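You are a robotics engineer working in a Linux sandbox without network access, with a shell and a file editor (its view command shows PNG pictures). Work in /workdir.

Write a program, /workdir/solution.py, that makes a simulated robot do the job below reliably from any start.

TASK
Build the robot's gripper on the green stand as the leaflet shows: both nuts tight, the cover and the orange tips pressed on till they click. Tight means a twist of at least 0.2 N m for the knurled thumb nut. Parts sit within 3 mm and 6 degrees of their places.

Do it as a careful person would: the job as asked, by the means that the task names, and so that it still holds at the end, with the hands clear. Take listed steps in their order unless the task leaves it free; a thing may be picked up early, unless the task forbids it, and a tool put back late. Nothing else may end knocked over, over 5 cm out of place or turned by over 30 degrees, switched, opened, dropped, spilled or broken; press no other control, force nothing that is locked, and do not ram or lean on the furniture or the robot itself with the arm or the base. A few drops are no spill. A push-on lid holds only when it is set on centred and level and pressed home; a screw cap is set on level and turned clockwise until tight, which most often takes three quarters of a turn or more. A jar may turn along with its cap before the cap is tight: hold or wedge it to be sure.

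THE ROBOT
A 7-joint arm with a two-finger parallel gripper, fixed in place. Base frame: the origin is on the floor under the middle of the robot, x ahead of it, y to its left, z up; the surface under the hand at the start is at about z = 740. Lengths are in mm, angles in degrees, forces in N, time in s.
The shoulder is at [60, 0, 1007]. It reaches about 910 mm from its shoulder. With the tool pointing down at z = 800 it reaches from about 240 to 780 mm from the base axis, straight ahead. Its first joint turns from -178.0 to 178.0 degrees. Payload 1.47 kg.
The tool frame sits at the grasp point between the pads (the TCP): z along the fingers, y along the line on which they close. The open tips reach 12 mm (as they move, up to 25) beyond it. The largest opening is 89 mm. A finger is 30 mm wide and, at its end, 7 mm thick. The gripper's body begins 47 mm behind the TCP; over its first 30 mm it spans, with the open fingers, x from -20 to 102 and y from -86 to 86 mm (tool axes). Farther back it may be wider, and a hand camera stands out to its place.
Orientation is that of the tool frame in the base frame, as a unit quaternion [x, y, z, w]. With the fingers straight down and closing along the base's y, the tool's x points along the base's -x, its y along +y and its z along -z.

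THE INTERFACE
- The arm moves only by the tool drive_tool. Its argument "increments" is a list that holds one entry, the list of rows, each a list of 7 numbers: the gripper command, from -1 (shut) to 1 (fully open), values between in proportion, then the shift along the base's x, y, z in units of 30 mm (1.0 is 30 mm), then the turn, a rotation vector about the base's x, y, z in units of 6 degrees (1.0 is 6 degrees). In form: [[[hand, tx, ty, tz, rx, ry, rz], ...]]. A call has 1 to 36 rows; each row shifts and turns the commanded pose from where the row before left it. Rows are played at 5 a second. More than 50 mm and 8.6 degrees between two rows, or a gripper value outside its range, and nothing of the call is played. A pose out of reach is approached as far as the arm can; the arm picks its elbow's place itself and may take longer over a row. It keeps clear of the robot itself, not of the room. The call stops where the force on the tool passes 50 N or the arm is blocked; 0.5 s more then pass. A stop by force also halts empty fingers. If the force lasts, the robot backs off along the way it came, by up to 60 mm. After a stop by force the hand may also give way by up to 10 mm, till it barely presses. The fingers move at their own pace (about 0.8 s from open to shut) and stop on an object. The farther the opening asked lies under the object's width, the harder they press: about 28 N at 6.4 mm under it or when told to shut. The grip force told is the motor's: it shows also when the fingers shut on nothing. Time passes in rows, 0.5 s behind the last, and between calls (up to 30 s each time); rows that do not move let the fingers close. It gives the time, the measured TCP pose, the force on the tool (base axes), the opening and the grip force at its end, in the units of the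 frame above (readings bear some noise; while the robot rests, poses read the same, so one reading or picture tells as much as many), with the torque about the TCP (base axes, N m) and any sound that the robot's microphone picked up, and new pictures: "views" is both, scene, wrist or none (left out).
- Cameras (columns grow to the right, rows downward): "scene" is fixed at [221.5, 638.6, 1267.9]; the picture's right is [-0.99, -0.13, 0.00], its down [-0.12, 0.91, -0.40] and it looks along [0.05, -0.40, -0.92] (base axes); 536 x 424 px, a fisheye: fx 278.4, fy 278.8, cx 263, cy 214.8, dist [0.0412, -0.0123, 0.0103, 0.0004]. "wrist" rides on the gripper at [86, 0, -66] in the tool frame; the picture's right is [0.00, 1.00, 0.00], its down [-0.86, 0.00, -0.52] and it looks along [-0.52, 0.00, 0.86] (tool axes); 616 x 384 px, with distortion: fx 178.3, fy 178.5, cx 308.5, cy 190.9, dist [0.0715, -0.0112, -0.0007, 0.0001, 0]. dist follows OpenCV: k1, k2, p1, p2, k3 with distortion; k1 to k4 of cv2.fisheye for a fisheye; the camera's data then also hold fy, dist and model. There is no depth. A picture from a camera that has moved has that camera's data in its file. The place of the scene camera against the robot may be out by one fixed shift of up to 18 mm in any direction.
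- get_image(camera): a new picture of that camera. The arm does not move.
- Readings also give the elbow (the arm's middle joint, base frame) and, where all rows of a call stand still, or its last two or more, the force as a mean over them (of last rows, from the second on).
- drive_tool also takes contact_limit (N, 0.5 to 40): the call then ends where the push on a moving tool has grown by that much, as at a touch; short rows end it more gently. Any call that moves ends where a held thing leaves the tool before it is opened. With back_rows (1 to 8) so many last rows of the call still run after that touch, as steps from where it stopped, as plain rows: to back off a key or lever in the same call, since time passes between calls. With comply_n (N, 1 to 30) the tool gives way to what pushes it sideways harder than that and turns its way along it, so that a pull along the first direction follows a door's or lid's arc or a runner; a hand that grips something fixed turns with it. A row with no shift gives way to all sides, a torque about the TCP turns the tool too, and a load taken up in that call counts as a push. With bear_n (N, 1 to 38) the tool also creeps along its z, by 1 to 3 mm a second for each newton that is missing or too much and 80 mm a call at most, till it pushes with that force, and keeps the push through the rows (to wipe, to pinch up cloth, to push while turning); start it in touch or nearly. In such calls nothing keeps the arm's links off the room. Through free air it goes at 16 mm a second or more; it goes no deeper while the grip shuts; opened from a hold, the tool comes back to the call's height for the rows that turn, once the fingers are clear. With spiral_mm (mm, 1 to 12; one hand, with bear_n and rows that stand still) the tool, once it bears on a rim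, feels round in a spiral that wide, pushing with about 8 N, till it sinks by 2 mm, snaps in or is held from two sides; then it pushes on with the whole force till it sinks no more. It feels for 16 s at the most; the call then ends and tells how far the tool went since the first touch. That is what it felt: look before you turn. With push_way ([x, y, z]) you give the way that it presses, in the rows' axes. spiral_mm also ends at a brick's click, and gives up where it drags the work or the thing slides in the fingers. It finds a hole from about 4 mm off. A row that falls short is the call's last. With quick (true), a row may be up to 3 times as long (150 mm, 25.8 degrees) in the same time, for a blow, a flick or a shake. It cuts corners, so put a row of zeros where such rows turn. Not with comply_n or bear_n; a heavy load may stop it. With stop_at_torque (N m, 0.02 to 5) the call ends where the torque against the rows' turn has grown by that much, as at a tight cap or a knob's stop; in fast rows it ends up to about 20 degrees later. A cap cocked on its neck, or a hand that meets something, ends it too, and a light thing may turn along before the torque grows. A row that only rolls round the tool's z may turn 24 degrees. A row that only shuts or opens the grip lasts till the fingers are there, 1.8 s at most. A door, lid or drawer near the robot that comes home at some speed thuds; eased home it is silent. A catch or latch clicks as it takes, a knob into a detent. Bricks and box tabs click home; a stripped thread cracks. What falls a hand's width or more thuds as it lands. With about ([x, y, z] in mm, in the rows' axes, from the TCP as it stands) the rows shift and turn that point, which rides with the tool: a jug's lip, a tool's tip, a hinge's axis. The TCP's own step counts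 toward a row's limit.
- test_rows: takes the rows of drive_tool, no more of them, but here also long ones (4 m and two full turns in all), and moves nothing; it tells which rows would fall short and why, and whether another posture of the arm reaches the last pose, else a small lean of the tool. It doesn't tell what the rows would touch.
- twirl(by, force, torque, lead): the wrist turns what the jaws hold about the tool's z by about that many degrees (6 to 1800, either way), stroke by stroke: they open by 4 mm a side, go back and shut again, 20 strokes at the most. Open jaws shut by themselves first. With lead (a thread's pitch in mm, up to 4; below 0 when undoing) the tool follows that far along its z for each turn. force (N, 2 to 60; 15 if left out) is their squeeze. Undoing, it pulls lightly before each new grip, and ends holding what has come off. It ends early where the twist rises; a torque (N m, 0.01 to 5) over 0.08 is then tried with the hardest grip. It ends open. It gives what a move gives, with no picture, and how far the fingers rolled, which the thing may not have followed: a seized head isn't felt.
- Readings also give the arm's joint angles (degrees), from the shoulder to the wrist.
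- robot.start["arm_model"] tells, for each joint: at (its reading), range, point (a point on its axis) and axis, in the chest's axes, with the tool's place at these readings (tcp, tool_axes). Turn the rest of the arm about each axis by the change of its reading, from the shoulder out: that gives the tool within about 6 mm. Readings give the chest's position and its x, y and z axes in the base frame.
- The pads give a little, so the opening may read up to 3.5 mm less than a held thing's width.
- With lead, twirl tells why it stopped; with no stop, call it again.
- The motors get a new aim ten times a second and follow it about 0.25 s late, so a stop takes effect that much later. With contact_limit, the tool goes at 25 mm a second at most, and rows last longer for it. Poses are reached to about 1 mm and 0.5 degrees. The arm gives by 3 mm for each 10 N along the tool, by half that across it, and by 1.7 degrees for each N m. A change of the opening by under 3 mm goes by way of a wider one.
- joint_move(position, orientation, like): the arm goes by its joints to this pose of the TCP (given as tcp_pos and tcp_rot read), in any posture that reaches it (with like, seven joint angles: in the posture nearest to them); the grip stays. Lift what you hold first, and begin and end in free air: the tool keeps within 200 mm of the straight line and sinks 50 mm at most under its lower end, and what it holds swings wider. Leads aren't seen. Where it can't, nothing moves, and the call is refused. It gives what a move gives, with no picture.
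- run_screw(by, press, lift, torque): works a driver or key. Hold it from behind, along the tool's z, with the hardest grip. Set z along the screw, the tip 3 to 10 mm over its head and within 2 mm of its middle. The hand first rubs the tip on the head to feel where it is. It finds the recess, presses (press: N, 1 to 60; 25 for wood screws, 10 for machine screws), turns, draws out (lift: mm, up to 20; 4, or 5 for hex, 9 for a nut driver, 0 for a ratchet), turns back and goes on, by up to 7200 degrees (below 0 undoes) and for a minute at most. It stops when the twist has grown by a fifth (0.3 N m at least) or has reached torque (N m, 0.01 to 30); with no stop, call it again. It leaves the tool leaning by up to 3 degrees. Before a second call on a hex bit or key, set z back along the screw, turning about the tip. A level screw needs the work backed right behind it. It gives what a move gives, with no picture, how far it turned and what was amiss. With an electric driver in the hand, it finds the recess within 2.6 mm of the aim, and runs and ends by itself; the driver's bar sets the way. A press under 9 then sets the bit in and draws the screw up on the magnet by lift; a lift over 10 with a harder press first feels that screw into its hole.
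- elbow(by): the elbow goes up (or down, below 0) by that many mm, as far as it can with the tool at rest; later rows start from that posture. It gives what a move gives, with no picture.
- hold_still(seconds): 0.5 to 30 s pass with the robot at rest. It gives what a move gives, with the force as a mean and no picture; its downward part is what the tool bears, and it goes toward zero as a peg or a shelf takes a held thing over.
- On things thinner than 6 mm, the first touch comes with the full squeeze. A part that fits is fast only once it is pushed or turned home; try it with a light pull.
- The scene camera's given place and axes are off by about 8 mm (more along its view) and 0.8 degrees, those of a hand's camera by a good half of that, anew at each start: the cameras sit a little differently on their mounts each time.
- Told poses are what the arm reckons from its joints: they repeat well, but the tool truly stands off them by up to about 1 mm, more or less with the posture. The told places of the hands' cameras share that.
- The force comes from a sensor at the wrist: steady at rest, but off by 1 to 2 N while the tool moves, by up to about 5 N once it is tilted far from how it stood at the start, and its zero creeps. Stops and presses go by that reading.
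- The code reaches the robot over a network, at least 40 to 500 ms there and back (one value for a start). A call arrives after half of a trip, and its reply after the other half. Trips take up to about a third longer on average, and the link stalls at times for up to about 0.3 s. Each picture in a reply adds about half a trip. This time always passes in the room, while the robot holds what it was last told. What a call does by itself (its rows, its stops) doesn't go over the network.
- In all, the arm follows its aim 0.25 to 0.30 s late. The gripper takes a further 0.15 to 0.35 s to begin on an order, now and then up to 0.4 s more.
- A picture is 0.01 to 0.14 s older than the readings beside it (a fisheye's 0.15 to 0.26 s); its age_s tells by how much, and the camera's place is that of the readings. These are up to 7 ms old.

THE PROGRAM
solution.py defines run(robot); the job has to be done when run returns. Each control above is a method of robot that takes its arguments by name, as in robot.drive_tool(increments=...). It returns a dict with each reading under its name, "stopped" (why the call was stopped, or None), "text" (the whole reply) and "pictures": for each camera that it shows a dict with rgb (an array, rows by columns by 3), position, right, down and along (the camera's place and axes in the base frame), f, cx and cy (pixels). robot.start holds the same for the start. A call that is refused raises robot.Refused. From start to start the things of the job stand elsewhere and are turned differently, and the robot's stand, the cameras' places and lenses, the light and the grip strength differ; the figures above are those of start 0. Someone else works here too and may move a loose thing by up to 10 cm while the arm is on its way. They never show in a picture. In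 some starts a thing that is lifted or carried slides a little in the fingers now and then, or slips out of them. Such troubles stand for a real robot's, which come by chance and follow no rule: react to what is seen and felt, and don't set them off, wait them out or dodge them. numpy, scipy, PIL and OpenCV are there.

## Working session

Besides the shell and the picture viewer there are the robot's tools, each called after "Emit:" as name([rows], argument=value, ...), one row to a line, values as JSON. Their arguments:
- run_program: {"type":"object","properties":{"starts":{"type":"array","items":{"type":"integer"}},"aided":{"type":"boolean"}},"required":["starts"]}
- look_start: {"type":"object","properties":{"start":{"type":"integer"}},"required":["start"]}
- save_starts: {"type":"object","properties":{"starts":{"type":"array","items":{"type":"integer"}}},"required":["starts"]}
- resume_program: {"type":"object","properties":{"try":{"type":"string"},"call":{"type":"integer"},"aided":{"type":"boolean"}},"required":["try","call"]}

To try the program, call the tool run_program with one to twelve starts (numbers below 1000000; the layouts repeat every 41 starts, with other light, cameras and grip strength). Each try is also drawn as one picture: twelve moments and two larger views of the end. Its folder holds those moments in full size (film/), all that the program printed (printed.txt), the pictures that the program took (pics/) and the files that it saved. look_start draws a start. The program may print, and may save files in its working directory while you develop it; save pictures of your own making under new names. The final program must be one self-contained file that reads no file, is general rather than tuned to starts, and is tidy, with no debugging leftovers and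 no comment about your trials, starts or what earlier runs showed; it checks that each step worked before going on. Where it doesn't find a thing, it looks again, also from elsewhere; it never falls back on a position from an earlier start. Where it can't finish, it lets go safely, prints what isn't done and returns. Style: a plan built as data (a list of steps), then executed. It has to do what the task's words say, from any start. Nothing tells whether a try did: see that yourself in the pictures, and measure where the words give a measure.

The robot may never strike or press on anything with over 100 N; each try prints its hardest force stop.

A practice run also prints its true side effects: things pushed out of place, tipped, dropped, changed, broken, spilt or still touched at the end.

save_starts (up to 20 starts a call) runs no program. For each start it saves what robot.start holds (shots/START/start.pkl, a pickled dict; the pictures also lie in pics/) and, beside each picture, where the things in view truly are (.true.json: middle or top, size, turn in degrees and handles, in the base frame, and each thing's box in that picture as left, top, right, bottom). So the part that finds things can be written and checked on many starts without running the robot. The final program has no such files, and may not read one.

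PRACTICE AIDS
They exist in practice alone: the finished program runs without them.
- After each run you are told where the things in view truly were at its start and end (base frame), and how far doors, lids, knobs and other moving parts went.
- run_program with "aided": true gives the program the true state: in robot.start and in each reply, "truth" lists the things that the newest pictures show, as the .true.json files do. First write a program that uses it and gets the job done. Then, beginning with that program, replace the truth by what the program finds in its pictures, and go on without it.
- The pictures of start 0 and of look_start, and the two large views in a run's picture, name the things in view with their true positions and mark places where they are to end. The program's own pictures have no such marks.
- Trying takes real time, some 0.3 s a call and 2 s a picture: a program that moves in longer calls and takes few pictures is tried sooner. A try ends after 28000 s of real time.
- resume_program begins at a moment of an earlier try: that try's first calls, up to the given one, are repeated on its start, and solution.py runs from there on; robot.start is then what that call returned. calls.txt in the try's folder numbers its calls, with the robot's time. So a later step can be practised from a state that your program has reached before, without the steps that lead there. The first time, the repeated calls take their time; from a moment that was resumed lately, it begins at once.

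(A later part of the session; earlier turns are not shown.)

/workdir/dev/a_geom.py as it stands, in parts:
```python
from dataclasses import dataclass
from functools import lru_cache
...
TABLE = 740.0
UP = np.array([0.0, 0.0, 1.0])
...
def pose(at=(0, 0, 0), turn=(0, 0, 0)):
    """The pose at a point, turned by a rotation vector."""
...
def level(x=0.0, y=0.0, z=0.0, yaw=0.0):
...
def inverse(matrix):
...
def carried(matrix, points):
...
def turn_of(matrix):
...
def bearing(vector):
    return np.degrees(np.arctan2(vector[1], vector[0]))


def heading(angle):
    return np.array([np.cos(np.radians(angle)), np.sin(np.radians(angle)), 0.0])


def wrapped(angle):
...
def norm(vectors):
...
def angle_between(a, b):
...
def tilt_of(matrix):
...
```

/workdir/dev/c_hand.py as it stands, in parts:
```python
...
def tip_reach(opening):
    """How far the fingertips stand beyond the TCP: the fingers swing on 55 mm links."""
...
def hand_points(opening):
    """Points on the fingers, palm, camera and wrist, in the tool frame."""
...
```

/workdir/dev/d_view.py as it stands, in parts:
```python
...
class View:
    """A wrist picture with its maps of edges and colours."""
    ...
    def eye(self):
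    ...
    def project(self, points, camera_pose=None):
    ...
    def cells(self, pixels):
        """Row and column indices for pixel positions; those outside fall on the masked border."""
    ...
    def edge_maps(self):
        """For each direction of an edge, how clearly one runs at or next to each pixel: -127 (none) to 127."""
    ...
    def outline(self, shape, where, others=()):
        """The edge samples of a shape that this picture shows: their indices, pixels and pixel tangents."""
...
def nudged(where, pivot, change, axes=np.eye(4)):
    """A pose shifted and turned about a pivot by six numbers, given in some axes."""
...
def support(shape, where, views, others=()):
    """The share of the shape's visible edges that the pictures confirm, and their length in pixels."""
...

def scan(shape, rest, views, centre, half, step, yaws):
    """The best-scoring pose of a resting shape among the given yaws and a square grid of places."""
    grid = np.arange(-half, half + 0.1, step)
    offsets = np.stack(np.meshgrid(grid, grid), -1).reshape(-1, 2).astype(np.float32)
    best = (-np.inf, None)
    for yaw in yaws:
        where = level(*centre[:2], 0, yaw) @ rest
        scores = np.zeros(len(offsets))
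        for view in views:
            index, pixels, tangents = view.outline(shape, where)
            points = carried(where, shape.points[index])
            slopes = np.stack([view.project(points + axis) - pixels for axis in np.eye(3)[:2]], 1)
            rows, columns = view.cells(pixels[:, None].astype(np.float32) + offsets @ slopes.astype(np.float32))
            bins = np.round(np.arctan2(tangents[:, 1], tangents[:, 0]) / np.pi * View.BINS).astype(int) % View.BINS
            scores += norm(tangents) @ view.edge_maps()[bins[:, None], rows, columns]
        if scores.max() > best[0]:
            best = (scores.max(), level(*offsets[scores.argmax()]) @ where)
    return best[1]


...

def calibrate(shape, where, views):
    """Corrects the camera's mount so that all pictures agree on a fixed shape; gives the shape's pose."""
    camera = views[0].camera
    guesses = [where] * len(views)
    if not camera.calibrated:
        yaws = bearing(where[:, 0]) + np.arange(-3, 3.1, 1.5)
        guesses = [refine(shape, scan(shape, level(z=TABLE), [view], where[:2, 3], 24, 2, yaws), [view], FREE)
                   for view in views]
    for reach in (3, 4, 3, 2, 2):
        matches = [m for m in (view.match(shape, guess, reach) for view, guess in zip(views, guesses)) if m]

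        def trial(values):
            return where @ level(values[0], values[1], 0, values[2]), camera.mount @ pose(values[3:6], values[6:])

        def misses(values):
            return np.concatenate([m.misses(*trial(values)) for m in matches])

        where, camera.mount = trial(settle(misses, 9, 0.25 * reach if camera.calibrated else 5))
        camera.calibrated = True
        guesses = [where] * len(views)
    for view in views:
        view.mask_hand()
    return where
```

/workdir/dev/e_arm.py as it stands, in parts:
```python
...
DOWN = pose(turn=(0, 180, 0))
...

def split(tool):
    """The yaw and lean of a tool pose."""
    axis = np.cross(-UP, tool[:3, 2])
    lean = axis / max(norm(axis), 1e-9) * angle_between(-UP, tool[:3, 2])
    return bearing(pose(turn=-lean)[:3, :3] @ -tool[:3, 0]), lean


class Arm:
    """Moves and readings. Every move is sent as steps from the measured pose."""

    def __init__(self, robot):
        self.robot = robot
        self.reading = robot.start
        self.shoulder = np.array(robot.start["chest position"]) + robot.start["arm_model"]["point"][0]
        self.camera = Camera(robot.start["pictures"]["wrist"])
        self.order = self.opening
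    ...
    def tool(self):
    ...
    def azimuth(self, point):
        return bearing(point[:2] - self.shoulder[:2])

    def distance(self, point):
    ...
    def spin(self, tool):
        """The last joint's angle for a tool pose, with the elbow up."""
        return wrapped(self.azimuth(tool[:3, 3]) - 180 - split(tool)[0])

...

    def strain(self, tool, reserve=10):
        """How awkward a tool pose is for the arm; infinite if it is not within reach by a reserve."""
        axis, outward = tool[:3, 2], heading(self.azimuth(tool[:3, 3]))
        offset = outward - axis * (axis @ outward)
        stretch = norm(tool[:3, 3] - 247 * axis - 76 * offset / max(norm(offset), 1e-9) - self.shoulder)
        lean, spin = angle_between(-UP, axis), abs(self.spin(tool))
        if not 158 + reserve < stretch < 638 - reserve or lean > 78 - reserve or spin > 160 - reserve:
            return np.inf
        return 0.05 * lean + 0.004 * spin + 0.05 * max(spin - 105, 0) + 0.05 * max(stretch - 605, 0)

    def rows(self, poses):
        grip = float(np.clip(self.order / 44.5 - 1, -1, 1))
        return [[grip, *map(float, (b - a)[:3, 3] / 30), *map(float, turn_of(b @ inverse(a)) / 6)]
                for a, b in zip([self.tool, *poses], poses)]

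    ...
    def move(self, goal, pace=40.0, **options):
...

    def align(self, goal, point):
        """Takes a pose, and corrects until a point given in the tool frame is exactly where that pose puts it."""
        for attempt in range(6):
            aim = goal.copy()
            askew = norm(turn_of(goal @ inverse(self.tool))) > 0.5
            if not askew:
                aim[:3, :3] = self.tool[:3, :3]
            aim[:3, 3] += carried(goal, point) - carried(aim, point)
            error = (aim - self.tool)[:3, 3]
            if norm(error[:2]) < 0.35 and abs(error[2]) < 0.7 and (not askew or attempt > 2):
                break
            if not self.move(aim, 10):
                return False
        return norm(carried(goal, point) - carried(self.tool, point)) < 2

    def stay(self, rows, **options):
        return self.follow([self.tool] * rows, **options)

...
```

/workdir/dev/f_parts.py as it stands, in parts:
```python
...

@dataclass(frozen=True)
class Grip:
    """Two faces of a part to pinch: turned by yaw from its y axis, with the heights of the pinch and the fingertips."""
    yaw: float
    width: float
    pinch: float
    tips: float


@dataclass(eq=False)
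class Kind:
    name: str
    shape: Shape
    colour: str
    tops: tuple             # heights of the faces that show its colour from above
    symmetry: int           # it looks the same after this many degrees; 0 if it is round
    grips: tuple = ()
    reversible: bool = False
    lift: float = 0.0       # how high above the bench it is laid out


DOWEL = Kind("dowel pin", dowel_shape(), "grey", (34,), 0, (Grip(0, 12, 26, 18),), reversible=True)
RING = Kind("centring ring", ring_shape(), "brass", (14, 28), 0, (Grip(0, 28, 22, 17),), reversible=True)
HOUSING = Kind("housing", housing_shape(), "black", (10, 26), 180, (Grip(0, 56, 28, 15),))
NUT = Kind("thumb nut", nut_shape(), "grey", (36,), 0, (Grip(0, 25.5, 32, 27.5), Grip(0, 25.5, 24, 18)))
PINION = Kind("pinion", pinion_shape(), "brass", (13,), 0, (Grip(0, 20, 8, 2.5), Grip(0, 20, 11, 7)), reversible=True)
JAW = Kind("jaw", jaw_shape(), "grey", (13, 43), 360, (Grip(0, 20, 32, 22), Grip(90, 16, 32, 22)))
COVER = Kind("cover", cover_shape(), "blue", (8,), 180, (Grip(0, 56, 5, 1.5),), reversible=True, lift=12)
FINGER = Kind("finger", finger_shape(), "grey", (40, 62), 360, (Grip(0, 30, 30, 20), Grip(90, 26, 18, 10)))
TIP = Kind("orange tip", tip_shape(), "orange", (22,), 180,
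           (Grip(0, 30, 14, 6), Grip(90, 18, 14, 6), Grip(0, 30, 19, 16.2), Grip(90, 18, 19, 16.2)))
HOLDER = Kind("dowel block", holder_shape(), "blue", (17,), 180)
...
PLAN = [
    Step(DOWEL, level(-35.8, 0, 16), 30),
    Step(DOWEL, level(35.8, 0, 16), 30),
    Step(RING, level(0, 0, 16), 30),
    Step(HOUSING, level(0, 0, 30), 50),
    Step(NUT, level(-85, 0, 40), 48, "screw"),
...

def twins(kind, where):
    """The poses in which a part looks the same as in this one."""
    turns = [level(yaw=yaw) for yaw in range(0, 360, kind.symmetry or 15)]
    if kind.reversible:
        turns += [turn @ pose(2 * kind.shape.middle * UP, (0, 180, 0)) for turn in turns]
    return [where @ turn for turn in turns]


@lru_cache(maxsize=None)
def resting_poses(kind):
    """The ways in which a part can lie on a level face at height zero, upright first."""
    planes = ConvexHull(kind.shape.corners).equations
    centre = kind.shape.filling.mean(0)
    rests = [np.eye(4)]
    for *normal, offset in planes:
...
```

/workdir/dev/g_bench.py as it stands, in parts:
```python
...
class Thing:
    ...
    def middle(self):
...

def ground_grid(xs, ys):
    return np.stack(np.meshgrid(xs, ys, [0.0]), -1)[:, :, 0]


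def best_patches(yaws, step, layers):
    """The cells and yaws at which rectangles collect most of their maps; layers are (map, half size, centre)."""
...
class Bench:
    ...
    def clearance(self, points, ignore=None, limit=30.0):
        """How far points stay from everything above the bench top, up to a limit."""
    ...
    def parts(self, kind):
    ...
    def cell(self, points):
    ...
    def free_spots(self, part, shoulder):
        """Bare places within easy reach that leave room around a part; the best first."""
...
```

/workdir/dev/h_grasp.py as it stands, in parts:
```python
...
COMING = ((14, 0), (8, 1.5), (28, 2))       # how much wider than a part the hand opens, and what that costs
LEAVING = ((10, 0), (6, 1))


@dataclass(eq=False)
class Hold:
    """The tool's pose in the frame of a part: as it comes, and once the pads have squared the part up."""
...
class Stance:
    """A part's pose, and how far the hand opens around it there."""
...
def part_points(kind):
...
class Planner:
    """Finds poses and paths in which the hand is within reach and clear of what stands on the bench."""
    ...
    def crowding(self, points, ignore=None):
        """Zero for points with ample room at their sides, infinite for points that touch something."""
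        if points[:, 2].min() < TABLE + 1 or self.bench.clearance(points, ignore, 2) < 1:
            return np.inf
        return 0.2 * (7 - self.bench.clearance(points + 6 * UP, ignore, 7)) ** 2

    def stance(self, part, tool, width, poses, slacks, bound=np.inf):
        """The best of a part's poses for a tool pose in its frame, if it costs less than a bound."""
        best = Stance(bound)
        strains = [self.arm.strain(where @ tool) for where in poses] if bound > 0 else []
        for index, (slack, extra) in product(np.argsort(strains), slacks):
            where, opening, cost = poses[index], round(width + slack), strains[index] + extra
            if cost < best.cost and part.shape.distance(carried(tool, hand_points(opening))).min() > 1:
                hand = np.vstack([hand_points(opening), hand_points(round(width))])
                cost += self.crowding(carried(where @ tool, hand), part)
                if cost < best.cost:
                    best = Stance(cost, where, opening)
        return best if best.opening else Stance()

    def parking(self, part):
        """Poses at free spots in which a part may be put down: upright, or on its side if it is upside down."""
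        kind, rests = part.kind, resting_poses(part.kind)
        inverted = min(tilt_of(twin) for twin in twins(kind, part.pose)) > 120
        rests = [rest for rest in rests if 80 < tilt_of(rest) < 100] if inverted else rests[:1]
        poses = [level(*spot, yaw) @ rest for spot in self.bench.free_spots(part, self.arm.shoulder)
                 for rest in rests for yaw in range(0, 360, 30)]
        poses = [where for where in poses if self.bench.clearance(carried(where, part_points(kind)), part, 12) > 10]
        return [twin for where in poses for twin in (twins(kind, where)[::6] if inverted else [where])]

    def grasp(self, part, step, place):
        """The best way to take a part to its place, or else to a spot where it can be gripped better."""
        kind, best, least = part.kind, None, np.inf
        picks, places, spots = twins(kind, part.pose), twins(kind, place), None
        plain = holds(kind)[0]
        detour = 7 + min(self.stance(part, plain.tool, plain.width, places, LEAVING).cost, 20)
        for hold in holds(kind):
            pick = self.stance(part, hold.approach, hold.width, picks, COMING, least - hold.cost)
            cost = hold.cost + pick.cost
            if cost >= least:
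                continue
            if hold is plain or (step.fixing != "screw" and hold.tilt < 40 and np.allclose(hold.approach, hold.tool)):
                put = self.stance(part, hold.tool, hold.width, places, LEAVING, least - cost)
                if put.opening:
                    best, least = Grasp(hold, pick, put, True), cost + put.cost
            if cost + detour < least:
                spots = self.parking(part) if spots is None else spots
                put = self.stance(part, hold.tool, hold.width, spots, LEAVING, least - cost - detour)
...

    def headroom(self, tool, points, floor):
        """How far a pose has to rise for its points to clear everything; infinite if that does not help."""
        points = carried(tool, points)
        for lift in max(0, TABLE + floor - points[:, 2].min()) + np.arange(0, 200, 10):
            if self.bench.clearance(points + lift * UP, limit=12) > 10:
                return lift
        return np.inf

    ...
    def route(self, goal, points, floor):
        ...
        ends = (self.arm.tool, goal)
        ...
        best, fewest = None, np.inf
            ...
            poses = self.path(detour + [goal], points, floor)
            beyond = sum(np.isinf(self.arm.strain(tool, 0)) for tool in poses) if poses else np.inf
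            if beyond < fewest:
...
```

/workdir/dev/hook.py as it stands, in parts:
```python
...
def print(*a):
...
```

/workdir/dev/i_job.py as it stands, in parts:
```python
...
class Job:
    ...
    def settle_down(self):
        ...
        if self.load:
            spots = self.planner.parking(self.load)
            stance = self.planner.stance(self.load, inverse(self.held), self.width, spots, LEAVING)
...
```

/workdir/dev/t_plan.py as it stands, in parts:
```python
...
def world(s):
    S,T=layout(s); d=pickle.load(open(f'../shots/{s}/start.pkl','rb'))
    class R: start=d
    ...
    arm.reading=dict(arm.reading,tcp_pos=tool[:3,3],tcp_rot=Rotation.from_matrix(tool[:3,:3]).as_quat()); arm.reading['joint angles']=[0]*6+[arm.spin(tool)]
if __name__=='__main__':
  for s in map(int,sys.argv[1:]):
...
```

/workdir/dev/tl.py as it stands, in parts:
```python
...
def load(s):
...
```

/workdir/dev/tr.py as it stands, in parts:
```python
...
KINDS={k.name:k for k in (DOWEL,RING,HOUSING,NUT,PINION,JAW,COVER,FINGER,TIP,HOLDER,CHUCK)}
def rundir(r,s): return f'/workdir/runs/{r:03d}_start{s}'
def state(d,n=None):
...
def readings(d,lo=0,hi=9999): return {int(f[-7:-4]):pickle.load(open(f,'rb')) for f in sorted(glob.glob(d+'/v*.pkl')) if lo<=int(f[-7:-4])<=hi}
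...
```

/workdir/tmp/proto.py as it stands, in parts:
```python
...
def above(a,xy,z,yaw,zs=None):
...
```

View /workdir/tmp/a.png

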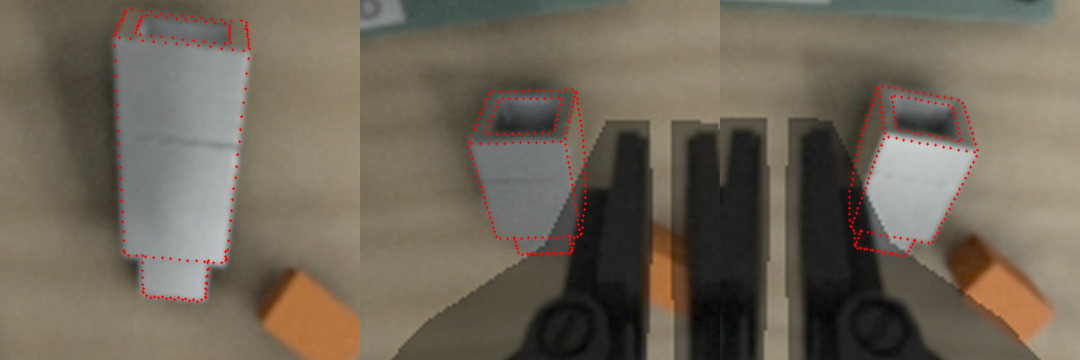

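```bash
cd /workdir/dev; cat t_plan.py; python - <<'EOF'
s=open('a_geom.py').read()
s=s.replace("    return np.degrees(np.arctan2(vector[1], vector[0]))","    return np.degrees(np.arctan2(vector[..., 1], vector[..., 0]))")
s=s.replace("    return np.array([np.cos(np.radians(angle)), np.sin(np.radians(angle)), 0.0])","    return np.stack([np.cos(np.radians(angle)), np.sin(np.radians(angle)), 0.0 * angle], -1)")
open('a_geom.py','w').write(s)
s=open('e_arm.py').read()
i=s.index('def split(tool):'); j=s.index('class Arm:')
s=s[:i]+'''def yaw_of(tool):
    return np.degrees(np.arctan2(-tool[..., 1, 0] - tool[..., 0, 1], tool[..., 1, 1] - tool[..., 0, 0]))


def split(tool):
    """The yaw and lean of a tool pose."""
    axis = np.cross(-UP, tool[:3, 2])
    return yaw_of(tool), axis / max(norm(axis), 1e-9) * angle_between(-UP, tool[:3, 2])


'''+s[j:]
s=s.replace("return bearing(point[:2] - self.shoulder[:2])","return bearing(point - self.shoulder)")
s=s.replace("return wrapped(self.azimuth(tool[:3, 3]) - 180 - split(tool)[0])","return wrapped(self.azimuth(tool[..., :3, 3]) - 180 - yaw_of(tool))")
i=s.index('    def strain('); j=s.index('    def rows(')
s=s[:i]+'''    def strain(self, tools, reserve=10):
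        """How awkward tool poses are for the arm; infinite where they are not within reach by a reserve."""
        at, axis = tools[..., :3, 3], tools[..., :3, 2]
        outward = heading(self.azimuth(at))
        offset = outward - axis * (axis * outward).sum(-1, keepdims=True)
        stretch = norm(at - 247 * axis - 76 * offset / (norm(offset)[..., None] + 1e-9) - self.shoulder)
        lean, spin = angle_between(axis, -UP), np.abs(self.spin(tools))
        within = (np.abs(stretch - 398) < 240 - reserve) & (lean < 86 - reserve) & (spin < 160 - reserve)
        cost = 0.05 * (lean + np.maximum(spin - 105, 0) + np.maximum(stretch - 605, 0)) + 0.004 * spin
        return np.where(within, cost, np.inf)

'''+s[j:]
i=s.index('    def align('); j=s.index('    def stay(')
s=s[:i]+'''    def align(self, goal, point):
        """Takes a pose, and corrects until a point given in the tool frame is where that pose puts it."""
        for attempt in range(5):
            aim = goal.copy()
            askew = norm(turn_of(goal @ inverse(self.tool))) > 0.5
            if not askew:
                aim[:3, :3] = self.tool[:3, :3]
            aim[:3, 3] += carried(goal, point) - carried(aim, point)
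            error = (aim - self.tool)[:3, 3]
            if norm(error[:2]) < 0.5 + 0.15 * attempt and abs(error[2]) < 0.9 and (not askew or attempt > 1):
                break
            if not self.move(aim, 10):
                return False
        return norm(carried(goal, point) - carried(self.tool, point)) < 2.5

'''+s[j:]
open('e_arm.py','w').write(s)

s=open('h_grasp.py').read()
i=s.index('@dataclass\nclass Grasp:'); j=s.index('@lru_cache(maxsize=None)\ndef part_points')
s=s[:i]+'''@dataclass
class Grasp:
    hold: Hold
    pick: Stance
    put: Stance
    direct: bool = False    # the part goes straight to its place, not to a spot where it is gripped anew

    @property
    def cost(self):
        return self.hold.cost + self.pick.cost + self.put.cost


@lru_cache(maxsize=None)
def holds(kind):
    """All ways to hold a kind; the first is from straight above."""
    found = []
    tilts = [0] + [sign * tilt for tilt in (10, 18, 26, 34, 42, 50, 58, 66, 74, 116, 154) for sign in (1, -1)]
    sides = (0, 180) if kind.symmetry == 360 else (0,)
    offsets = [(0, 0), (-5, 0), (5, 0), (-10, 0), (10, 0), (-10, 4), (10, 4)]
    for (rank, grip), side, tilt, (shift, shy), skew in product(enumerate(kind.grips), sides, tilts, offsets, SKEWS):
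        depth = grip.pinch - grip.tips
        pinch = level(z=grip.pinch, yaw=grip.yaw + side) @ pose(turn=(0, tilt, 0)) @ DOWN
        back = level(shift, 0, (min(depth, 7) if tilt else depth) - shy - tip_reach(grip.width))
        lean = pose(turn=(skew, 0, 0)) @ level(z=np.tan(np.radians(abs(skew))) * grip.width / 4)
        cost = 1.5 * rank + bool(tilt) + 0.04 * shift ** 2 + 2 * shy + 0.8 * abs(skew)
        if depth > shy and (abs(tilt) > 40 or not shy):
            found.append(Hold(pinch @ lean @ back, pinch @ back, grip.width, abs(tilt), cost))
    return sorted(found, key=lambda hold: hold.cost + 0.05 * hold.tilt)


'''+s[j:]
s=s.replace("LEAVING = ((10, 0), (6, 1))\n","LEAVING = ((10, 0), (6, 1))\nSKEWS = (0, -10, 10, -20, 20)               # the pads may meet a part askew by this much and square it up\n")
i=s.index('    def stance('); j=s.index('    def headroom(')
s=s[:i]+'''    def stance(self, part, tool, width, poses, slacks, bound=np.inf):
        """The best of a part's poses for a tool pose in its frame, if it costs less than a bound."""
        best = Stance(bound)
        tools = np.reshape(poses, (-1, 4, 4)) @ tool
        lowest = (tools[:, 2, :3] @ hand_corners(round(width)).T).min(1) + tools[:, 2, 3]
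        strains = np.where(lowest > TABLE + 1, self.arm.strain(tools), np.inf)
        for index, (slack, extra) in product(np.argsort(strains)[:np.sum(strains < bound)], slacks):
            opening, cost = round(width + slack), strains[index] + extra
            if cost < best.cost and part.shape.distance(carried(tool, hand_points(opening))).min() > 1:
                hand = np.vstack([hand_points(opening), hand_points(round(width))])
                cost += self.crowding(carried(tools[index], hand), part)
                if cost < best.cost:
                    best = Stance(cost, poses[index], opening)
        return best if best.opening else Stance()

    def transfer(self, part, options, sources, targets, bound=np.inf):
        """The cheapest grasp among some holds that takes a part from one of some poses to one of some others."""
        best = None
        for hold in options:
            if hold.cost < bound:
                pick = self.stance(part, hold.approach, hold.width, sources, COMING, bound - hold.cost)
                if pick.opening:
                    put = self.stance(part, hold.tool, hold.width, targets, LEAVING, bound - hold.cost - pick.cost)
                    if put.opening:
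                        best = Grasp(hold, pick, put)
                        bound = best.cost
        return best

    def parking(self, part, rests):
        """Poses at free spots in which a part may be put down in some resting poses."""
        poses = [level(*spot, yaw) @ rest for spot in self.bench.free_spots(part, self.arm.shoulder)
                 for rest in rests for yaw in range(0, 360, 30)]
        return [where for where in poses
                if self.bench.clearance(carried(where, part_points(part.kind)), part, 12) > 10]

    def grasp(self, part, step, place):
        """The best way to take a part to its place, or else to a spot where it can be gripped better."""
        kind, options = part.kind, holds(part.kind)
        picks, places = twins(kind, part.pose), twins(kind, place)
        square = [hold for hold in options if hold.tilt < 40 and np.allclose(hold.approach, hold.tool)]
        direct = self.transfer(part, options[:1] if step.fixing == "screw" else square, picks, places)
        detour = 7 + min(self.stance(part, options[0].tool, options[0].width, places, LEAVING).cost, 20)
        gain = direct.cost - detour if direct else np.inf
        parked = gain > 0 and self.transfer(part, options, picks, self.parking(part, [np.eye(4)]), gain)
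        return parked or (replace(direct, direct=True) if direct else self.staging(part))

    def staging(self, part):
        """A grasp that lays a part on its side at a free spot: if possible, so that it can be stood up from there."""
        kind, options = part.kind, holds(part.kind)
        picks, upright = twins(kind, part.pose), self.parking(part, [np.eye(4)])
        rests = [rest for rest in resting_poses(kind) if 80 < tilt_of(rest) < 120]
        same = [rest for rest in rests if any(angle_between(rest[2, :3], twin[2, :3]) < 10 for twin in picks)]
        lying = [twin for where in self.parking(part, same or rests) for twin in twins(kind, where, 90)]
        stand_up = self.transfer(part, [hold for hold in options if hold.cost < 16], lying, upright)
        staged = stand_up and self.transfer(part, options, picks, twins(kind, stand_up.pick.where))
        return staged or self.transfer(part, options, picks, lying)

'''+s[j:]
s=s.replace("""        if points[:, 2].min() < TABLE + 1 or self.bench.clearance(points, ignore, 2) < 1:""","""        if self.bench.clearance(points, ignore, 2) < 1:""")
s=s.replace("sum(np.isinf(self.arm.strain(tool, 0)) for tool in poses) if poses else np.inf","np.isinf(self.arm.strain(np.array(poses), 0)).sum() if poses else np.inf")
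open('h_grasp.py','w').write(s)

s=open('c_hand.py').read()
s+='''

@lru_cache(maxsize=None)
def hand_corners(opening):
    return hand_points(opening)[ConvexHull(hand_points(opening)).vertices]
'''
open('c_hand.py','w').write(s)
s=open('a_geom.py').read().replace("from dataclasses import dataclass","from dataclasses import dataclass, replace"); open('a_geom.py','w').write(s)
s=open('f_parts.py').read()
s=s.replace('''def twins(kind, where):
    """The poses in which a part looks the same as in this one."""
    turns = [level(yaw=yaw) for yaw in range(0, 360, kind.symmetry or 15)]''','''def twins(kind, where, step=15):
    """The poses in which a part looks the same as in this one; a round one is turned in steps."""
    turns = [level(yaw=yaw) for yaw in range(0, 360, kind.symmetry or step)]''')
s=s.replace("(Grip(0, 30, 30, 20), Grip(90, 26, 18, 10)))","(Grip(0, 30, 30, 20), Grip(90, 26, 18, 10), Grip(0, 30, 40, 33)))")
open('f_parts.py','w').write(s)
s=open('i_job.py').read()
s=s.replace("spots = self.planner.parking(self.load)","spots = self.planner.parking(self.load, resting_poses(self.load.kind)[:1])")
open('i_job.py','w').write(s)
EOF
cat > t_lie.py <<'EOF'
from tr import *
class R: pass
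def mk(r,s,n=None):
    b,cam,z=state(rundir(r,s),n); rob=R(); rob.start=pickle.load(open(f'../shots/{s}/start.pkl','rb')); arm=Arm(rob); return b,arm,Planner(arm,b)
if __name__=='__main__':
  rng=np.random.default_rng(int(sys.argv[2])); s=int(sys.argv[1])
  for step in [PLAN[i] for i in (0,2,4,6,7,10,12,9,3)]:
    k=step.kind
    for rest in resting_poses(k)[1:]:
        b,arm,pl=mk(17,s); part=b.parts(k)[0]
        # parts fitted earlier are gone from the bench
        for st in PLAN[:[q is step for q in PLAN].index(True)]:
            t=[t for t in b.parts(st.kind) if t.loose][0]; t.pose=b.frame@st.place; t.loose=False
        for _ in range(200):
            part.pose=level(*part.middle[:2]+rng.normal(0,12,2),TABLE,rng.uniform(0,360))@rest
            if b.clearance(carried(part.pose,part_points(k)),part)>1: break
        o=[]; t0=time.time()
        for it in range(5):
            g=pl.grasp(part,step,b.frame@step.place)
            if g is None: o.append('NONE'); break
            o.append('%s t%d w%d h%.0f lean%d/%d'%('DIRECT' if g.direct else 'to%d'%tilt_of(g.put.where),g.hold.tilt,g.hold.width,g.hold.cost,180-tilt_of(g.pick.where@g.hold.approach),180-tilt_of(g.put.where@g.hold.tool)))
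            if g.direct: break
            part.pose=g.put.where
        print(k.name,rest[2,:3].round(1).tolist(),' > '.join(o),'%.0fs'%(time.time()-t0),flush=True)
EOF
export OMP_NUM_THREADS=1; (timeout 560 python t_lie.py 14 0 > ../tmp/l1.txt 2>&1 &  timeout 560 python t_lie.py 34 1 > ../tmp/l2.txt 2>&1; wait); cat ../tmp/l1.txt ../tmp/l2.txt
```

```text
from tt import *
from h_grasp import *
NAMES={'centring ring':RING,'dowel pin':DOWEL,'housing':HOUSING,'pinion':PINION,'jaw':JAW,'gripper finger':FINGER,'gripper cover':COVER,'thumb nut':NUT,'grip tip':TIP,'dowel block':HOLDER}
def world(s):
    S,T=layout(s); d=pickle.load(open(f'../shots/{s}/start.pkl','rb'))
    class R: start=d
    arm=Arm(R); b=Bench(S); lf=level(-28,72,0,10) if s==27 else level(0,146)
    for t in T:
        if 'leaflet' in t['name']: lf=inverse(S)@level(*t['centre'][:2],740,t['yaw'])@level(0,-96.5)
        for k,kind in NAMES.items():
            if k in t['name']:
                b.things.append(Thing(kind.shape,level(*t['centre'][:2],t['foot_top_z'][0],t['yaw'])@level(-19*(kind is JAW)),kind,True))
                if kind is COVER: b.things.append(Thing(COVER_REST,raised(b.things[-1].pose,-12)))
    for p in ((450,-30),(500,70),(550,-30)): b.things.append(Thing(CHUCK.shape,S@level(*p),CHUCK))
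    b.room=[Thing(sh,S@p) for sh,p in ((LEAFLET,lf),(WALL,level(-424,0,0,180)),(WALL,level(650)),(WALL,level(0,352,0,90)))]
    b.top=(b.local[...,1]>-236)&~np.any([t.covers(b.grid,0) for t in b.room],0)
    return arm,b,Planner(arm,b)
def put(arm,tool):
    arm.reading=dict(arm.reading,tcp_pos=tool[:3,3],tcp_rot=Rotation.from_matrix(tool[:3,:3]).as_quat()); arm.reading['joint angles']=[0]*6+[arm.spin(tool)]
if __name__=='__main__':
  for s in map(int,sys.argv[1:]):
    arm,b,pl=world(s); t0=time.time(); o=[]; p=carried(b.frame,np.array([0,-60,200.])); put(arm,tool_pose(p,arm.azimuth(p)-180))
    for st in PLAN:
        place=b.frame@st.place; ps=[p for p in b.parts(st.kind) if p.loose]
        if not ps: b.things.append(Thing(st.kind.shape,place,st.kind)); continue
        p=ps[0]
        for i in range(3):
            g=pl.grasp(p,st,place)
            if g is None: o.append('%s NONE'%st.kind.name); break
            tp=g.pick.where@g.hold.approach; tq=g.put.where@g.hold.tool; H=hand_points(g.pick.opening)
            r1=pl.route(raised(tp,TABLE+72-carried(tp,H)[:,2].min()),H,72); put(arm,tp); b.things.remove(p)
            goal=raised(tq,st.entry-st.place[2,3]+5 if g.direct else 8)
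            r2=pl.route(goal,np.vstack([hand_points(round(g.hold.width)),carried(inverse(g.hold.tool),part_points(st.kind))]),25); put(arm,raised(goal,40)); b.things.append(p)
            bad=[r is None or sum(np.isinf(arm.strain(q,0)) for q in r) for r in (r1,r2)]
            if g.hold.cost>4 or not g.direct or g.pick.cost>3 or g.put.cost>5 or any(bad): o.append('%s%s t%d h%.1f p%.1f q%.1f%s'%(st.kind.name.split()[-1],'' if g.direct else ' PARK',g.hold.tilt,g.hold.cost,g.pick.cost,g.put.cost,' ROUTE%s'%bad if any(bad) else ''))
            p.pose=g.put.where
            if g.direct: break
        p.pose=place; p.loose=False
    print(s,'%.0fs'%(time.time()-t0),' | '.join(o),flush=True)
dowel pin [-1.0, 0.0, 0.0] NONE 1s
centring ring [-1.0, 0.0, 0.0] to0 t58 w28 h1 lean32/58 > DIRECT t0 w28 h0 lean0/0 1s
thumb nut [-1.0, 0.0, 0.0] to0 t26 w25 h2 lean63/26 > DIRECT t0 w25 h0 lean0/0 1s
thumb nut [-0.0, 0.0, -1.0] NONE 2s
pinion [-1.0, 0.0, 0.0] to90 t18 w20 h22 lean73/71 > to90 t74 w20 h2 lean16/16 > to90 t74 w20 h2 lean16/16 > to90 t74 w20 h2 lean16/16 > to90 t74 w20 h2 lean16/16 23s
jaw [-0.6, -0.7, -0.4] NONE 2s
jaw [1.0, 0.0, -0.1] NONE 2s
jaw [-0.0, 0.9, -0.4] to111 t116 w16 h6 lean4/4 > to111 t116 w16 h6 lean4/4 > to111 t116 w16 h6 lean4/4 > to111 t116 w16 h6 lean4/4 > to111 t116 w16 h6 lean4/4 13s
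jaw [-0.6, 0.0, -0.8] NONE 3s
jaw [-0.0, 0.0, -1.0] NONE 3s
jaw [-0.0, -0.9, -0.4] to111 t116 w16 h30 lean20/4 > to111 t116 w16 h6 lean4/4 > to111 t116 w16 h6 lean4/4 > to111 t116 w16 h6 lean4/4 > to111 t116 w16 h6 lean4/4 19s
finger [1.0, 0.0, 0.0] DIRECT t34 w30 h5 lean55/34 0s
finger [-0.0, 1.0, 0.0] to90 t116 w26 h30 lean32/26 > to90 t74 w26 h4 lean16/16 > to0 t58 w26 h2 lean32/58 > DIRECT t0 w30 h0 lean0/0 9s
finger [0.9, 0.0, -0.4] to0 t42 w30 h5 lean71/42 > DIRECT t0 w30 h0 lean0/0 0s
finger [-1.0, 0.0, 0.0] DIRECT t26 w30 h5 lean63/26 1s
finger [-0.0, -1.0, 0.0] to0 t18 w26 h22 lean73/18 > DIRECT t0 w30 h0 lean0/0 2s
orange tip [-0.0, 1.0, 0.0] to0 t74 w18 h22 lean25/73 > DIRECT t0 w30 h3 lean0/0 1s
orange tip [1.0, 0.0, 0.0] DIRECT t26 w30 h8 lean63/26 0s
orange tip [-0.0, 0.0, -1.0] NONE 1s
cover [-0.0, 1.0, 0.0] NONE 0s
cover [1.0, 0.0, 0.0] to90 t74 w56 h1 lean16/16 > to90 t74 w56 h1 lean16/16 > to90 t74 w56 h1 lean16/16 > to90 t74 w56 h1 lean16/16 > to90 t74 w56 h1 lean16/16 25s
housing [-0.0, -0.2, -1.0] NONE 1s
housing [-0.0, -1.0, 0.0] NONE 0s
dowel pin [-1.0, 0.0, 0.0] NONE 1s
centring ring [-1.0, 0.0, 0.0] to0 t66 w28 h10 lean23/65 > DIRECT t0 w28 h0 lean0/0 1s
thumb nut [-1.0, 0.0, 0.0] to0 t26 w25 h2 lean63/26 > DIRECT t0 w25 h0 lean0/0 1s
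thumb nut [-0.0, 0.0, -1.0] NONE 2s
pinion [-1.0, 0.0, 0.0] to90 t74 w20 h2 lean16/16 > to90 t74 w20 h2 lean16/16 > to90 t74 w20 h2 lean16/16 > to90 t74 w20 h2 lean16/16 > to90 t74 w20 h2 lean16/16 26s
jaw [-0.6, -0.7, -0.4] to111 t116 w16 h14 lean36/36 > to111 t116 w16 h14 lean36/36 > to111 t116 w16 h14 lean36/36 > to111 t116 w16 h14 lean36/36 > to111 t116 w16 h14 lean36/36 8s
jaw [1.0, 0.0, -0.1] NONE 3s
jaw [-0.0, 0.9, -0.4] to111 t116 w16 h6 lean4/4 > to111 t116 w16 h6 lean4/4 > to111 t116 w16 h6 lean4/4 > to111 t116 w16 h6 lean4/4 > to111 t116 w16 h6 lean4/4 15s
jaw [-0.6, 0.0, -0.8] NONE 3s
jaw [-0.0, 0.0, -1.0] NONE 3s
jaw [-0.0, -0.9, -0.4] to111 t116 w16 h6 lean4/4 > to111 t116 w16 h6 lean4/4 > to111 t116 w16 h6 lean4/4 > to111 t116 w16 h6 lean4/4 > to111 t116 w16 h6 lean4/4 22s
finger [1.0, 0.0, 0.0] to90 t116 w30 h2 lean26/26 > to0 t74 w30 h1 lean16/73 > DIRECT t0 w30 h0 lean0/0 4s
finger [-0.0, 1.0, 0.0] to90 t154 w26 h4 lean64/64 > to0 t66 w26 h2 lean24/65 > DIRECT t0 w30 h0 lean0/0 2s
finger [0.9, 0.0, -0.4] to113 t116 w30 h1 lean2/2 > to0 t42 w30 h5 lean71/42 > DIRECT t0 w30 h0 lean0/0 2s
finger [-1.0, 0.0, 0.0] DIRECT t18 w30 h2 lean71/18 0s
finger [-0.0, -1.0, 0.0] to90 t74 w26 h30 lean25/16 > to0 t66 w26 h2 lean24/65 > DIRECT t0 w30 h0 lean0/0 5s
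orange tip [-0.0, 1.0, 0.0] to90 t74 w18 h22 lean25/16 > DIRECT t26 w18 h6 lean63/26 5s
orange tip [1.0, 0.0, 0.0] NONE 2s
orange tip [-0.0, 0.0, -1.0] to90 t116 w18 h14 lean63/26 > DIRECT t26 w18 h6 lean63/26 1s
cover [-0.0, 1.0, 0.0] NONE 0s
cover [1.0, 0.0, 0.0] to90 t74 w56 h1 lean16/16 > to90 t74 w56 h1 lean16/16 > to90 t74 w56 h1 lean16/16 > to90 t74 w56 h1 lean16/16 > to90 t74 w56 h1 lean16/16 32s
housing [-0.0, -0.2, -1.0] NONE 1s
housing [-0.0, -1.0, 0.0] NONE 0s
```

```bash
cd /workdir/dev; cat > t_lie.py <<'EOF'
from t_plan import *
from collections import Counter
def trial(s,index,ri,rng,verbose=True):
    arm,b,pl=world(s); step=PLAN[index]; k=step.kind; rest=resting_poses(k)[ri]
    for st in PLAN[:index]:
        ts=[t for t in b.parts(st.kind) if t.loose]
        if ts: ts[0].pose=b.frame@st.place; ts[0].loose=False
    ps=[p for p in b.parts(k) if p.loose]
    if not ps: return None
    part=ps[0]; c=part.middle[:2].copy()
    for i in range(400):
        part.pose=level(*c+rng.normal(0,15+i/10,2),TABLE,rng.uniform(0,360))@rest
        pts=carried(part.pose,part_points(k))
        if b.clearance(pts,part)>0.3 and b.top[b.cell(pts)].all(): break
    o=[]; t0=time.time(); cl=b.clearance(pts,part)
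    for it in range(5):
        g=pl.grasp(part,step,b.frame@step.place)
        if g is None: o.append('NONE'); break
        o.append('%s t%d w%d h%.0f lean%d/%d'%('DIRECT' if g.direct else 'to%d'%tilt_of(g.put.where),g.hold.tilt,g.hold.width,g.hold.cost,180-tilt_of(g.pick.where@g.hold.approach),180-tilt_of(g.put.where@g.hold.tool)))
        if g.direct: break
        part.pose=settled(k,g.put.where) if 'settled' in globals() else g.put.where
    ok=bool(g and g.direct)
    if verbose or not ok: print(s,k.name,ri,'cl%.0f r%.0f'%(cl,arm.distance(np.array([*c,0]))),' > '.join(o[:3]),'%.0fs'%(time.time()-t0),flush=True)
    return ok,len(o)
if __name__=='__main__':
    rng=np.random.default_rng(0); C={}
    for case in sys.argv[2:]:
        index,ri=map(int,case.split(':')); res=[trial(s,index,ri,rng,False) for s in range(0,40,int(sys.argv[1]))]; res=[r for r in res if r]
        print('==',PLAN[index].kind.name,ri,sum(r[0] for r in res),'of',len(res),Counter(r[1] for r in res if r[0]),flush=True)
EOF
export OMP_NUM_THREADS=1; (timeout 560 python t_lie.py 2 0:1 4:1 2:1 > ../tmp/l1.txt 2>&1 &  timeout 560 python t_lie.py 2 10:3 10:2 12:1 12:2 > ../tmp/l2.txt 2>&1; wait); cat ../tmp/l1.txt ../tmp/l2.txt
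```

```text
2 dowel pin 1 cl9 r631 NONE 1s
6 dowel pin 1 cl30 r701 NONE 1s
8 dowel pin 1 cl2 r647 NONE 1s
16 dowel pin 1 cl17 r604 NONE 1s
18 dowel pin 1 cl13 r660 NONE 1s
20 dowel pin 1 cl5 r602 NONE 1s
28 dowel pin 1 cl7 r569 NONE 1s
32 dowel pin 1 cl5 r652 NONE 1s
34 dowel pin 1 cl1 r519 NONE 1s
38 dowel pin 1 cl24 r742 NONE 0s
== dowel pin 1 8 of 18 Counter({2: 8})
== thumb nut 1 20 of 20 Counter({2: 18, 3: 2})
32 centring ring 1 cl23 r810 NONE 5s
== centring ring 1 19 of 20 Counter({2: 17, 3: 2})
6 finger 3 cl11 r663 to113 t116 w30 h5 lean2/2 > to113 t116 w30 h1 lean2/2 > to113 t116 w30 h1 lean2/2 7s
36 finger 3 cl11 r598 to113 t154 w30 h5 lean40/40 > to113 t116 w30 h1 lean2/2 > to113 t116 w30 h1 lean2/2 8s
== finger 3 18 of 20 Counter({2: 13, 3: 5})
== finger 2 20 of 20 Counter({1: 11, 2: 5, 3: 4})
== orange tip 1 20 of 20 Counter({1: 10, 2: 7, 3: 2, 4: 1})
26 orange tip 2 cl30 r754 NONE 1s
== orange tip 2 19 of 20 Counter({1: 8, 2: 8, 3: 3})
```

```bash
cd /workdir; grep -l "test_rows" runs/*/solution.py | head; grep -h -i -m3 "fall\|reach" runs/00*/printed.txt runs/01[0-5]*/printed.txt | cut -c1-300 | sort | uniq -c | sort -rn | head -12; python -c "
import pickle; d=pickle.load(open('shots/0/start.pkl','rb')); print(d['arm_model']['range'])"; grep -h "out of reach" runs/017*/log.txt | grep -v elbow | cut -c1-220 | head; grep -h "twirl" runs/017_start1/log.txt | cut -c1-400
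```

```text
runs/006_start24/solution.py
runs/015_start1/solution.py
runs/015_start14/solution.py
runs/015_start23/solution.py
runs/015_start27/solution.py
runs/015_start30/solution.py
runs/015_start34/solution.py
      6 {'stopped': None, 'text': 'every row is in reach', 'every row is in reach': ''}
      3 {'stopped': None, 'text': 'would fall short: row 5 (row 5: joint 2, 4 at its end (1 is at the shoulder); short by 10.0 mm and 0.0 degrees; another posture of the arm reaches the last pose)', 'would fall short': 'row 5 (row 5: joint 2, 4 at its end (1 is at the shoulder); short by 10.0 mm and 0.0 deg
      2 {'stopped': None, 'text': 'would fall short: row 12, 13, 14 (row 12: the arm is stretched; short by 5.0 mm and 0.0 degrees; no clear posture reaches the last pose from here)', 'would fall short': 'row 12, 13, 14 (row 12: the arm is stretched; short by 5.0 mm and 0.0 degrees; no clear posture reaches
      1 {'stopped': None, 'text': 'would fall short: row 8, 9 (row 8: the arm is stretched; short by 25.0 mm and 1.0 degrees; no clear posture reaches the last pose from here)', 'would fall short': 'row 8, 9 (row 8: the arm is stretched; short by 25.0 mm and 1.0 degrees; no clear posture reaches the last po
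      1 {'stopped': None, 'text': 'would fall short: row 8 (row 8: joint 2, 4 at its end (1 is at the shoulder); short by 12.0 mm and 0.0 degrees; another posture of the arm reaches the last pose)', 'would fall short': 'row 8 (row 8: joint 2, 4 at its end (1 is at the shoulder); short by 12.0 mm and 0.0 deg
      1 {'stopped': None, 'text': 'would fall short: row 6 (row 6: joint 2, 4 at its end (1 is at the shoulder); short by 10.0 mm and 0.0 degrees; another posture of the arm reaches the last pose)', 'would fall short': 'row 6 (row 6: joint 2, 4 at its end (1 is at the shoulder); short by 10.0 mm and 0.0 deg
      1 {'stopped': None, 'text': 'would fall short: row 5 (row 5: joint 2, 4 at its end (1 is at the shoulder); short by 8.0 mm and 0.0 degrees; another posture of the arm reaches the last pose)', 'would fall short': 'row 5 (row 5: joint 2, 4 at its end (1 is at the shoulder); short by 8.0 mm and 0.0 degre
      1 {'stopped': None, 'text': 'would fall short: row 12, 13, 14 (row 12: the arm is stretched; short by 6.0 mm and 0.0 degrees; no clear posture reaches the last pose from here)', 'would fall short': 'row 12, 13, 14 (row 12: the arm is stretched; short by 6.0 mm and 0.0 degrees; no clear posture reaches
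      1 {'stopped': None, 'text': 'would fall short: row 12, 13, 14 (row 12: the arm is stretched; short by 4.0 mm and 0.0 degrees; no clear posture reaches the last pose from here)', 'would fall short': 'row 12, 13, 14 (row 12: the arm is stretched; short by 4.0 mm and 0.0 degrees; no clear posture reaches
      1 {'stopped': None, 'text': 'would fall short: row 11, 12 (row 11: the arm is stretched; short by 39.0 mm and 0.0 degrees; no clear posture reaches the last pose from here)', 'would fall short': 'row 11, 12 (row 11: the arm is stretched; short by 39.0 mm and 0.0 degrees; no clear posture reaches the l
      1 {'stopped': None, 'text': 'would fall short: row 1 (row 1: the arm is stretched; short by 189.0 mm and 0.0 degrees; no clear posture reaches the last pose from here)', 'would fall short': 'row 1 (row 1: the arm is stretched; short by 189.0 mm and 0.0 degrees; no clear posture reaches the last pose f
[[-175.0, 175.0], [-116.0, 118.0], [-175.0, 175.0], [-3.0, 181.0], [-175.0, 175.0], [-95.0, 178.0], [-175.0, 175.0]]
174 340.7 twirl  {'by': 1800, 'force': 15, 'torque': 0.3, 'lead': 1.25} [-83.9, -0.3, 96.6] y-45.2 t0.3 F [0.2, 0.0, 0.2] w 38.8 j7 157.3 fingers rolled: 1110.0 | strokes: 7
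175 405.7 twirl  {'by': 1800, 'force': 15, 'torque': 0.3, 'lead': 1.25} [-84.1, -0.3, 95.2] y-45.2 t0.3 F [0.0, 0.1, 0.1] w 38.8 j7 157.7 fingers rolled: 900.0 | strokes: 6
176 430.9 twirl  {'by': 1800, 'force': 15, 'torque': 0.3, 'lead': 1.25} [-84.4, -0.8, 94.9] y33.1 t0.5 F [0.2, 0.0, 0.0] w 39.6 j7 83.9 fingers rolled: 133.0 | strokes: 3 | stopped: the twist at the wrist rose to the torque asked for
234 568.2 twirl  {'by': 1800, 'force': 15, 'torque': 0.3, 'lead': 1.25} [85.9, -0.8, 97.8] y-64.6 t1.0 F [0.4, 0.2, -0.3] w 38.8 j7 159.1 fingers rolled: 1130.0 | strokes: 7
235 630.4 twirl  {'by': 1800, 'force': 15, 'torque': 0.3, 'lead': 1.25} [86.0, -1.2, 94.8] y-65.4 t0.7 F [0.2, -0.1, -0.4] w 38.8 j7 159.3 fingers rolled: 900.0 | strokes: 6
236 654.9 twirl  {'by': 1800, 'force': 15, 'torque': 0.3, 'lead': 1.25} [85.8, -0.6, 94.9] y57.1 t0.8 F [0.2, -0.1, -0.2] w 38.8 j7 41.7 fingers rolled: 108.0 | strokes: 3 | stopped: the twist at the wrist rose to the torque asked for
```

```bash
cd /workdir/dev; python - <<'EOF'
s=open('d_view.py').read()
i=s.index('def scan('); j=s.index('def calibrate(')
s=s[:i]+'''def best_shifted(shape, poses, views, offsets):
    """Of some poses, each shifted by each of some offsets, the one whose edges the pictures show most clearly."""
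    best = (-np.inf, None)
    for where in poses:
        scores = np.zeros(len(offsets))
        for view in views:
            index, pixels, tangents = view.outline(shape, where)
            points = carried(where, shape.points[index])
            slopes = np.stack([view.project(points + axis) - pixels for axis in np.eye(3)], 1)
            rows, columns = view.cells(np.float32(pixels[:, None]) + np.float32(offsets) @ np.float32(slopes))
            bins = np.round(np.arctan2(tangents[:, 1], tangents[:, 0]) / np.pi * View.BINS).astype(int) % View.BINS
            scores += norm(tangents) @ view.edge_maps()[bins[:, None], rows, columns]
        if scores.max() > best[0]:
            best = (scores.max(), level(*offsets[scores.argmax()]) @ where)
    return best[1]


def scan(shape, rest, views, centre, half, step, yaws):
    """The best pose of a resting shape among the given yaws and a square grid of places."""
    offsets = ground_grid(*[np.arange(-half, half + 0.1, step)] * 2).reshape(-1, 3)
    return best_shifted(shape, [level(*centre[:2], 0, yaw) @ rest for yaw in yaws], views, offsets)


def fit_in_hand(shape, where, view):
    """The pose in which a picture shows a held shape, which may have slid down or turned between the pads."""
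    pivot = carried(view.tool, (tip_reach(view.opening) - 4) * UP)
    across = view.tool[:3, 1]
    down = across * across[2] - UP
    poses = [nudged(level(*slide * down) @ where, pivot, [0, 0, 0, *turn * across])
             for slide in range(0, 15, 3) for turn in range(-24, 25, 2)]
    return best_shifted(shape, poses, [view], np.outer(np.arange(-1.5, 1.6, 0.5), down))


'''+s[j:]
open('d_view.py','w').write(s)
s=open('g_bench.py').read()
g='''def ground_grid(xs, ys):
    return np.stack(np.meshgrid(xs, ys, [0.0]), -1)[:, :, 0]


'''
s=s.replace(g,''); open('g_bench.py','w').write(s)
s=open('a_geom.py').read(); s+='\n\n'+g.rstrip('\n')+'\n'; open('a_geom.py','w').write(s)
EOF
cat > t_hand.py <<'EOF'
from t_show import *
import re
def samples(r,starts):
    for s in starts:
        d=rundir(r,s); n=0
        for l in open(d+'/log.txt'):
            if l[0].isdigit(): n=int(l.split()[0])
            if l.startswith('## hand'):
                b,cam,z=state(d,n); rd=readings(d,n,n)[n]; yield s,n,KINDS[z['load']],View(rd,cam),z['held'],l[l.index('TRUTH')+6:l.index('tool')] if 'TRUTH' in l else '',rd
if __name__=='__main__':
  for s,n,k,v,held,t,rd in sorted(samples(17,(1,14,27,34)),key=lambda q:q[2].name):
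    w=v.tool@held; e=fit_in_hand(k.shape,w,v); c=k.shape.middle; d=v.tool[:3,:3].T@(carried(e,c)-carried(w,c))
    print(s,n,k.name[:6],d[[0,2]].round(1),round((v.tool[:3,:3].T@turn_of(e@inverse(w)))[1]),'%.2f %.2f'%(support(k.shape,w,[v])[0],support(k.shape,e,[v])[0]),t if max(abs(x) for x in eval(t[1:t.index(']')+1]))>1.6 else '',end=' | ')
EOF
python t_hand.py
```

```text
1 109 centri [ 0.2 -0.5] 2 0.19 0.44  | 14 154 centri [-0.  -1.5] 0 0.26 0.27  | 27 108 centri [-0. -1.] 0 0.41 0.54  | 34 108 centri [0.1 0.5] 0 0.45 0.57  | 1 347 cover [-0.   2.5] 0 0.31 0.49  | 14 422 cover [0. 0.] 0 0.45 0.45  | 27 320 cover [-0.  -0.5] 0 0.66 0.69  | 34 318 cover [-0.   4.5] 0 0.14 0.51 d[0.3, -0.6, -4.9] yaw0.2 tilt0  | 1 58 dowel  [1.3 1. ] 16 0.70 0.38  | 1 82 dowel  [1.  0.4] 12 0.53 0.26  | 14 58 dowel  [ 0.4 -0.5] 4 0.45 0.30 d[1.5, -5.3, -10.2] yaw-0.0 tilt18  | 14 69 dowel  [3.  2.4] 22 0.26 0.15 d[-0.9, -7.5, -7.7] yaw0.0 tilt8  | 14 104 dowel  [ 1.9 -1.4] 22 0.34 0.60  | 14 132 dowel  [0.9 1.5] 12 0.50 0.38  | 27 49 dowel  [0.7 1.7] 10 0.66 0.72  | 27 80 dowel  [1.2 0.8] 10 0.62 0.37  | 34 55 dowel  [0.5 1. ] 6 0.21 0.55  | 34 80 dowel  [1.7 2.3] 12 0.06 0.26  | 1 386 finger [-0.2  1.3] 2 0.46 0.49  | 1 408 finger [-0.  1.] 0 0.31 0.63  | 27 347 finger [ 0.7 -1.3] 0 0.20 0.52  | 27 375 finger [-0.1  0.5] 0 0.60 0.62  | 1 137 housin [0.  1.5] 0 0.30 0.48  | 14 182 housin [0. 0.] 0 0.30 0.30  | 27 124 housin [0.  0.5] 0 0.56 0.53  | 34 141 housin [-0.  1.] 0 0.25 0.34  | 1 294 jaw [-0.  -0.5] 0 0.40 0.39  | 1 325 jaw [ 0.  -0.5] 0 0.56 0.66  | 14 372 jaw [ 0.1 -0.6] 2 0.50 0.49  | 14 395 jaw [ 0.1 -2.2] 2 0.28 0.35  | 27 265 jaw [ 0.1 -1.2] 2 0.58 0.58  | 27 293 jaw [ 0.1 -0.6] 2 0.50 0.39  | 34 261 jaw [-0.2  0.7] -2 0.58 0.50  | 34 292 jaw [0.1 0.3] 2 0.32 0.38  | 1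 437 orange [-0.3  0. ] -2 0.41 0.43  | 1 483 orange [-0.3 -1.5] -2 0.19 0.66  | 27 407 orange [ 0.  -1.5] 0 0.54 0.67  | 27 442 orange [ 0.3 -0.5] 2 0.54 0.46  | 1 262 pinion [0. 0.] 0 0.42 0.42  | 14 345 pinion [-0.2 -4. ] -22 0.33 0.35  | 27 243 pinion [-0.  -0.5] -2 0.42 0.40  | 34 213 pinion [-0. -1.] -2 0.51 0.47  | 1 165 thumb  [0. 0.] 0 0.47 0.47  | 1 202 thumb  [-0.4 -0.1] -2 0.72 0.77  | 1 228 thumb  [-1.   0.9] -4 0.55 0.65  | 14 209 thumb  [-0.5 -0. ] -2 0.32 0.28  | 14 246 thumb  [-0.9  1.3] -2 0.58 0.57  | 14 270 thumb  [-0.  -0.5] 0 0.67 0.61  | 27 156 thumb  [ 0.5 -0.5] 2 0.49 0.51  | 27 180 thumb  [-0.4 -0.6] -2 0.76 0.77  | 27 211 thumb  [0. 0.] 0 0.48 0.48  | 34 161 thumb  [0. 0.] 0 0.56 0.56  | 34 188 thumb  [0. 0.] 0 0.74 0.74  | 
```

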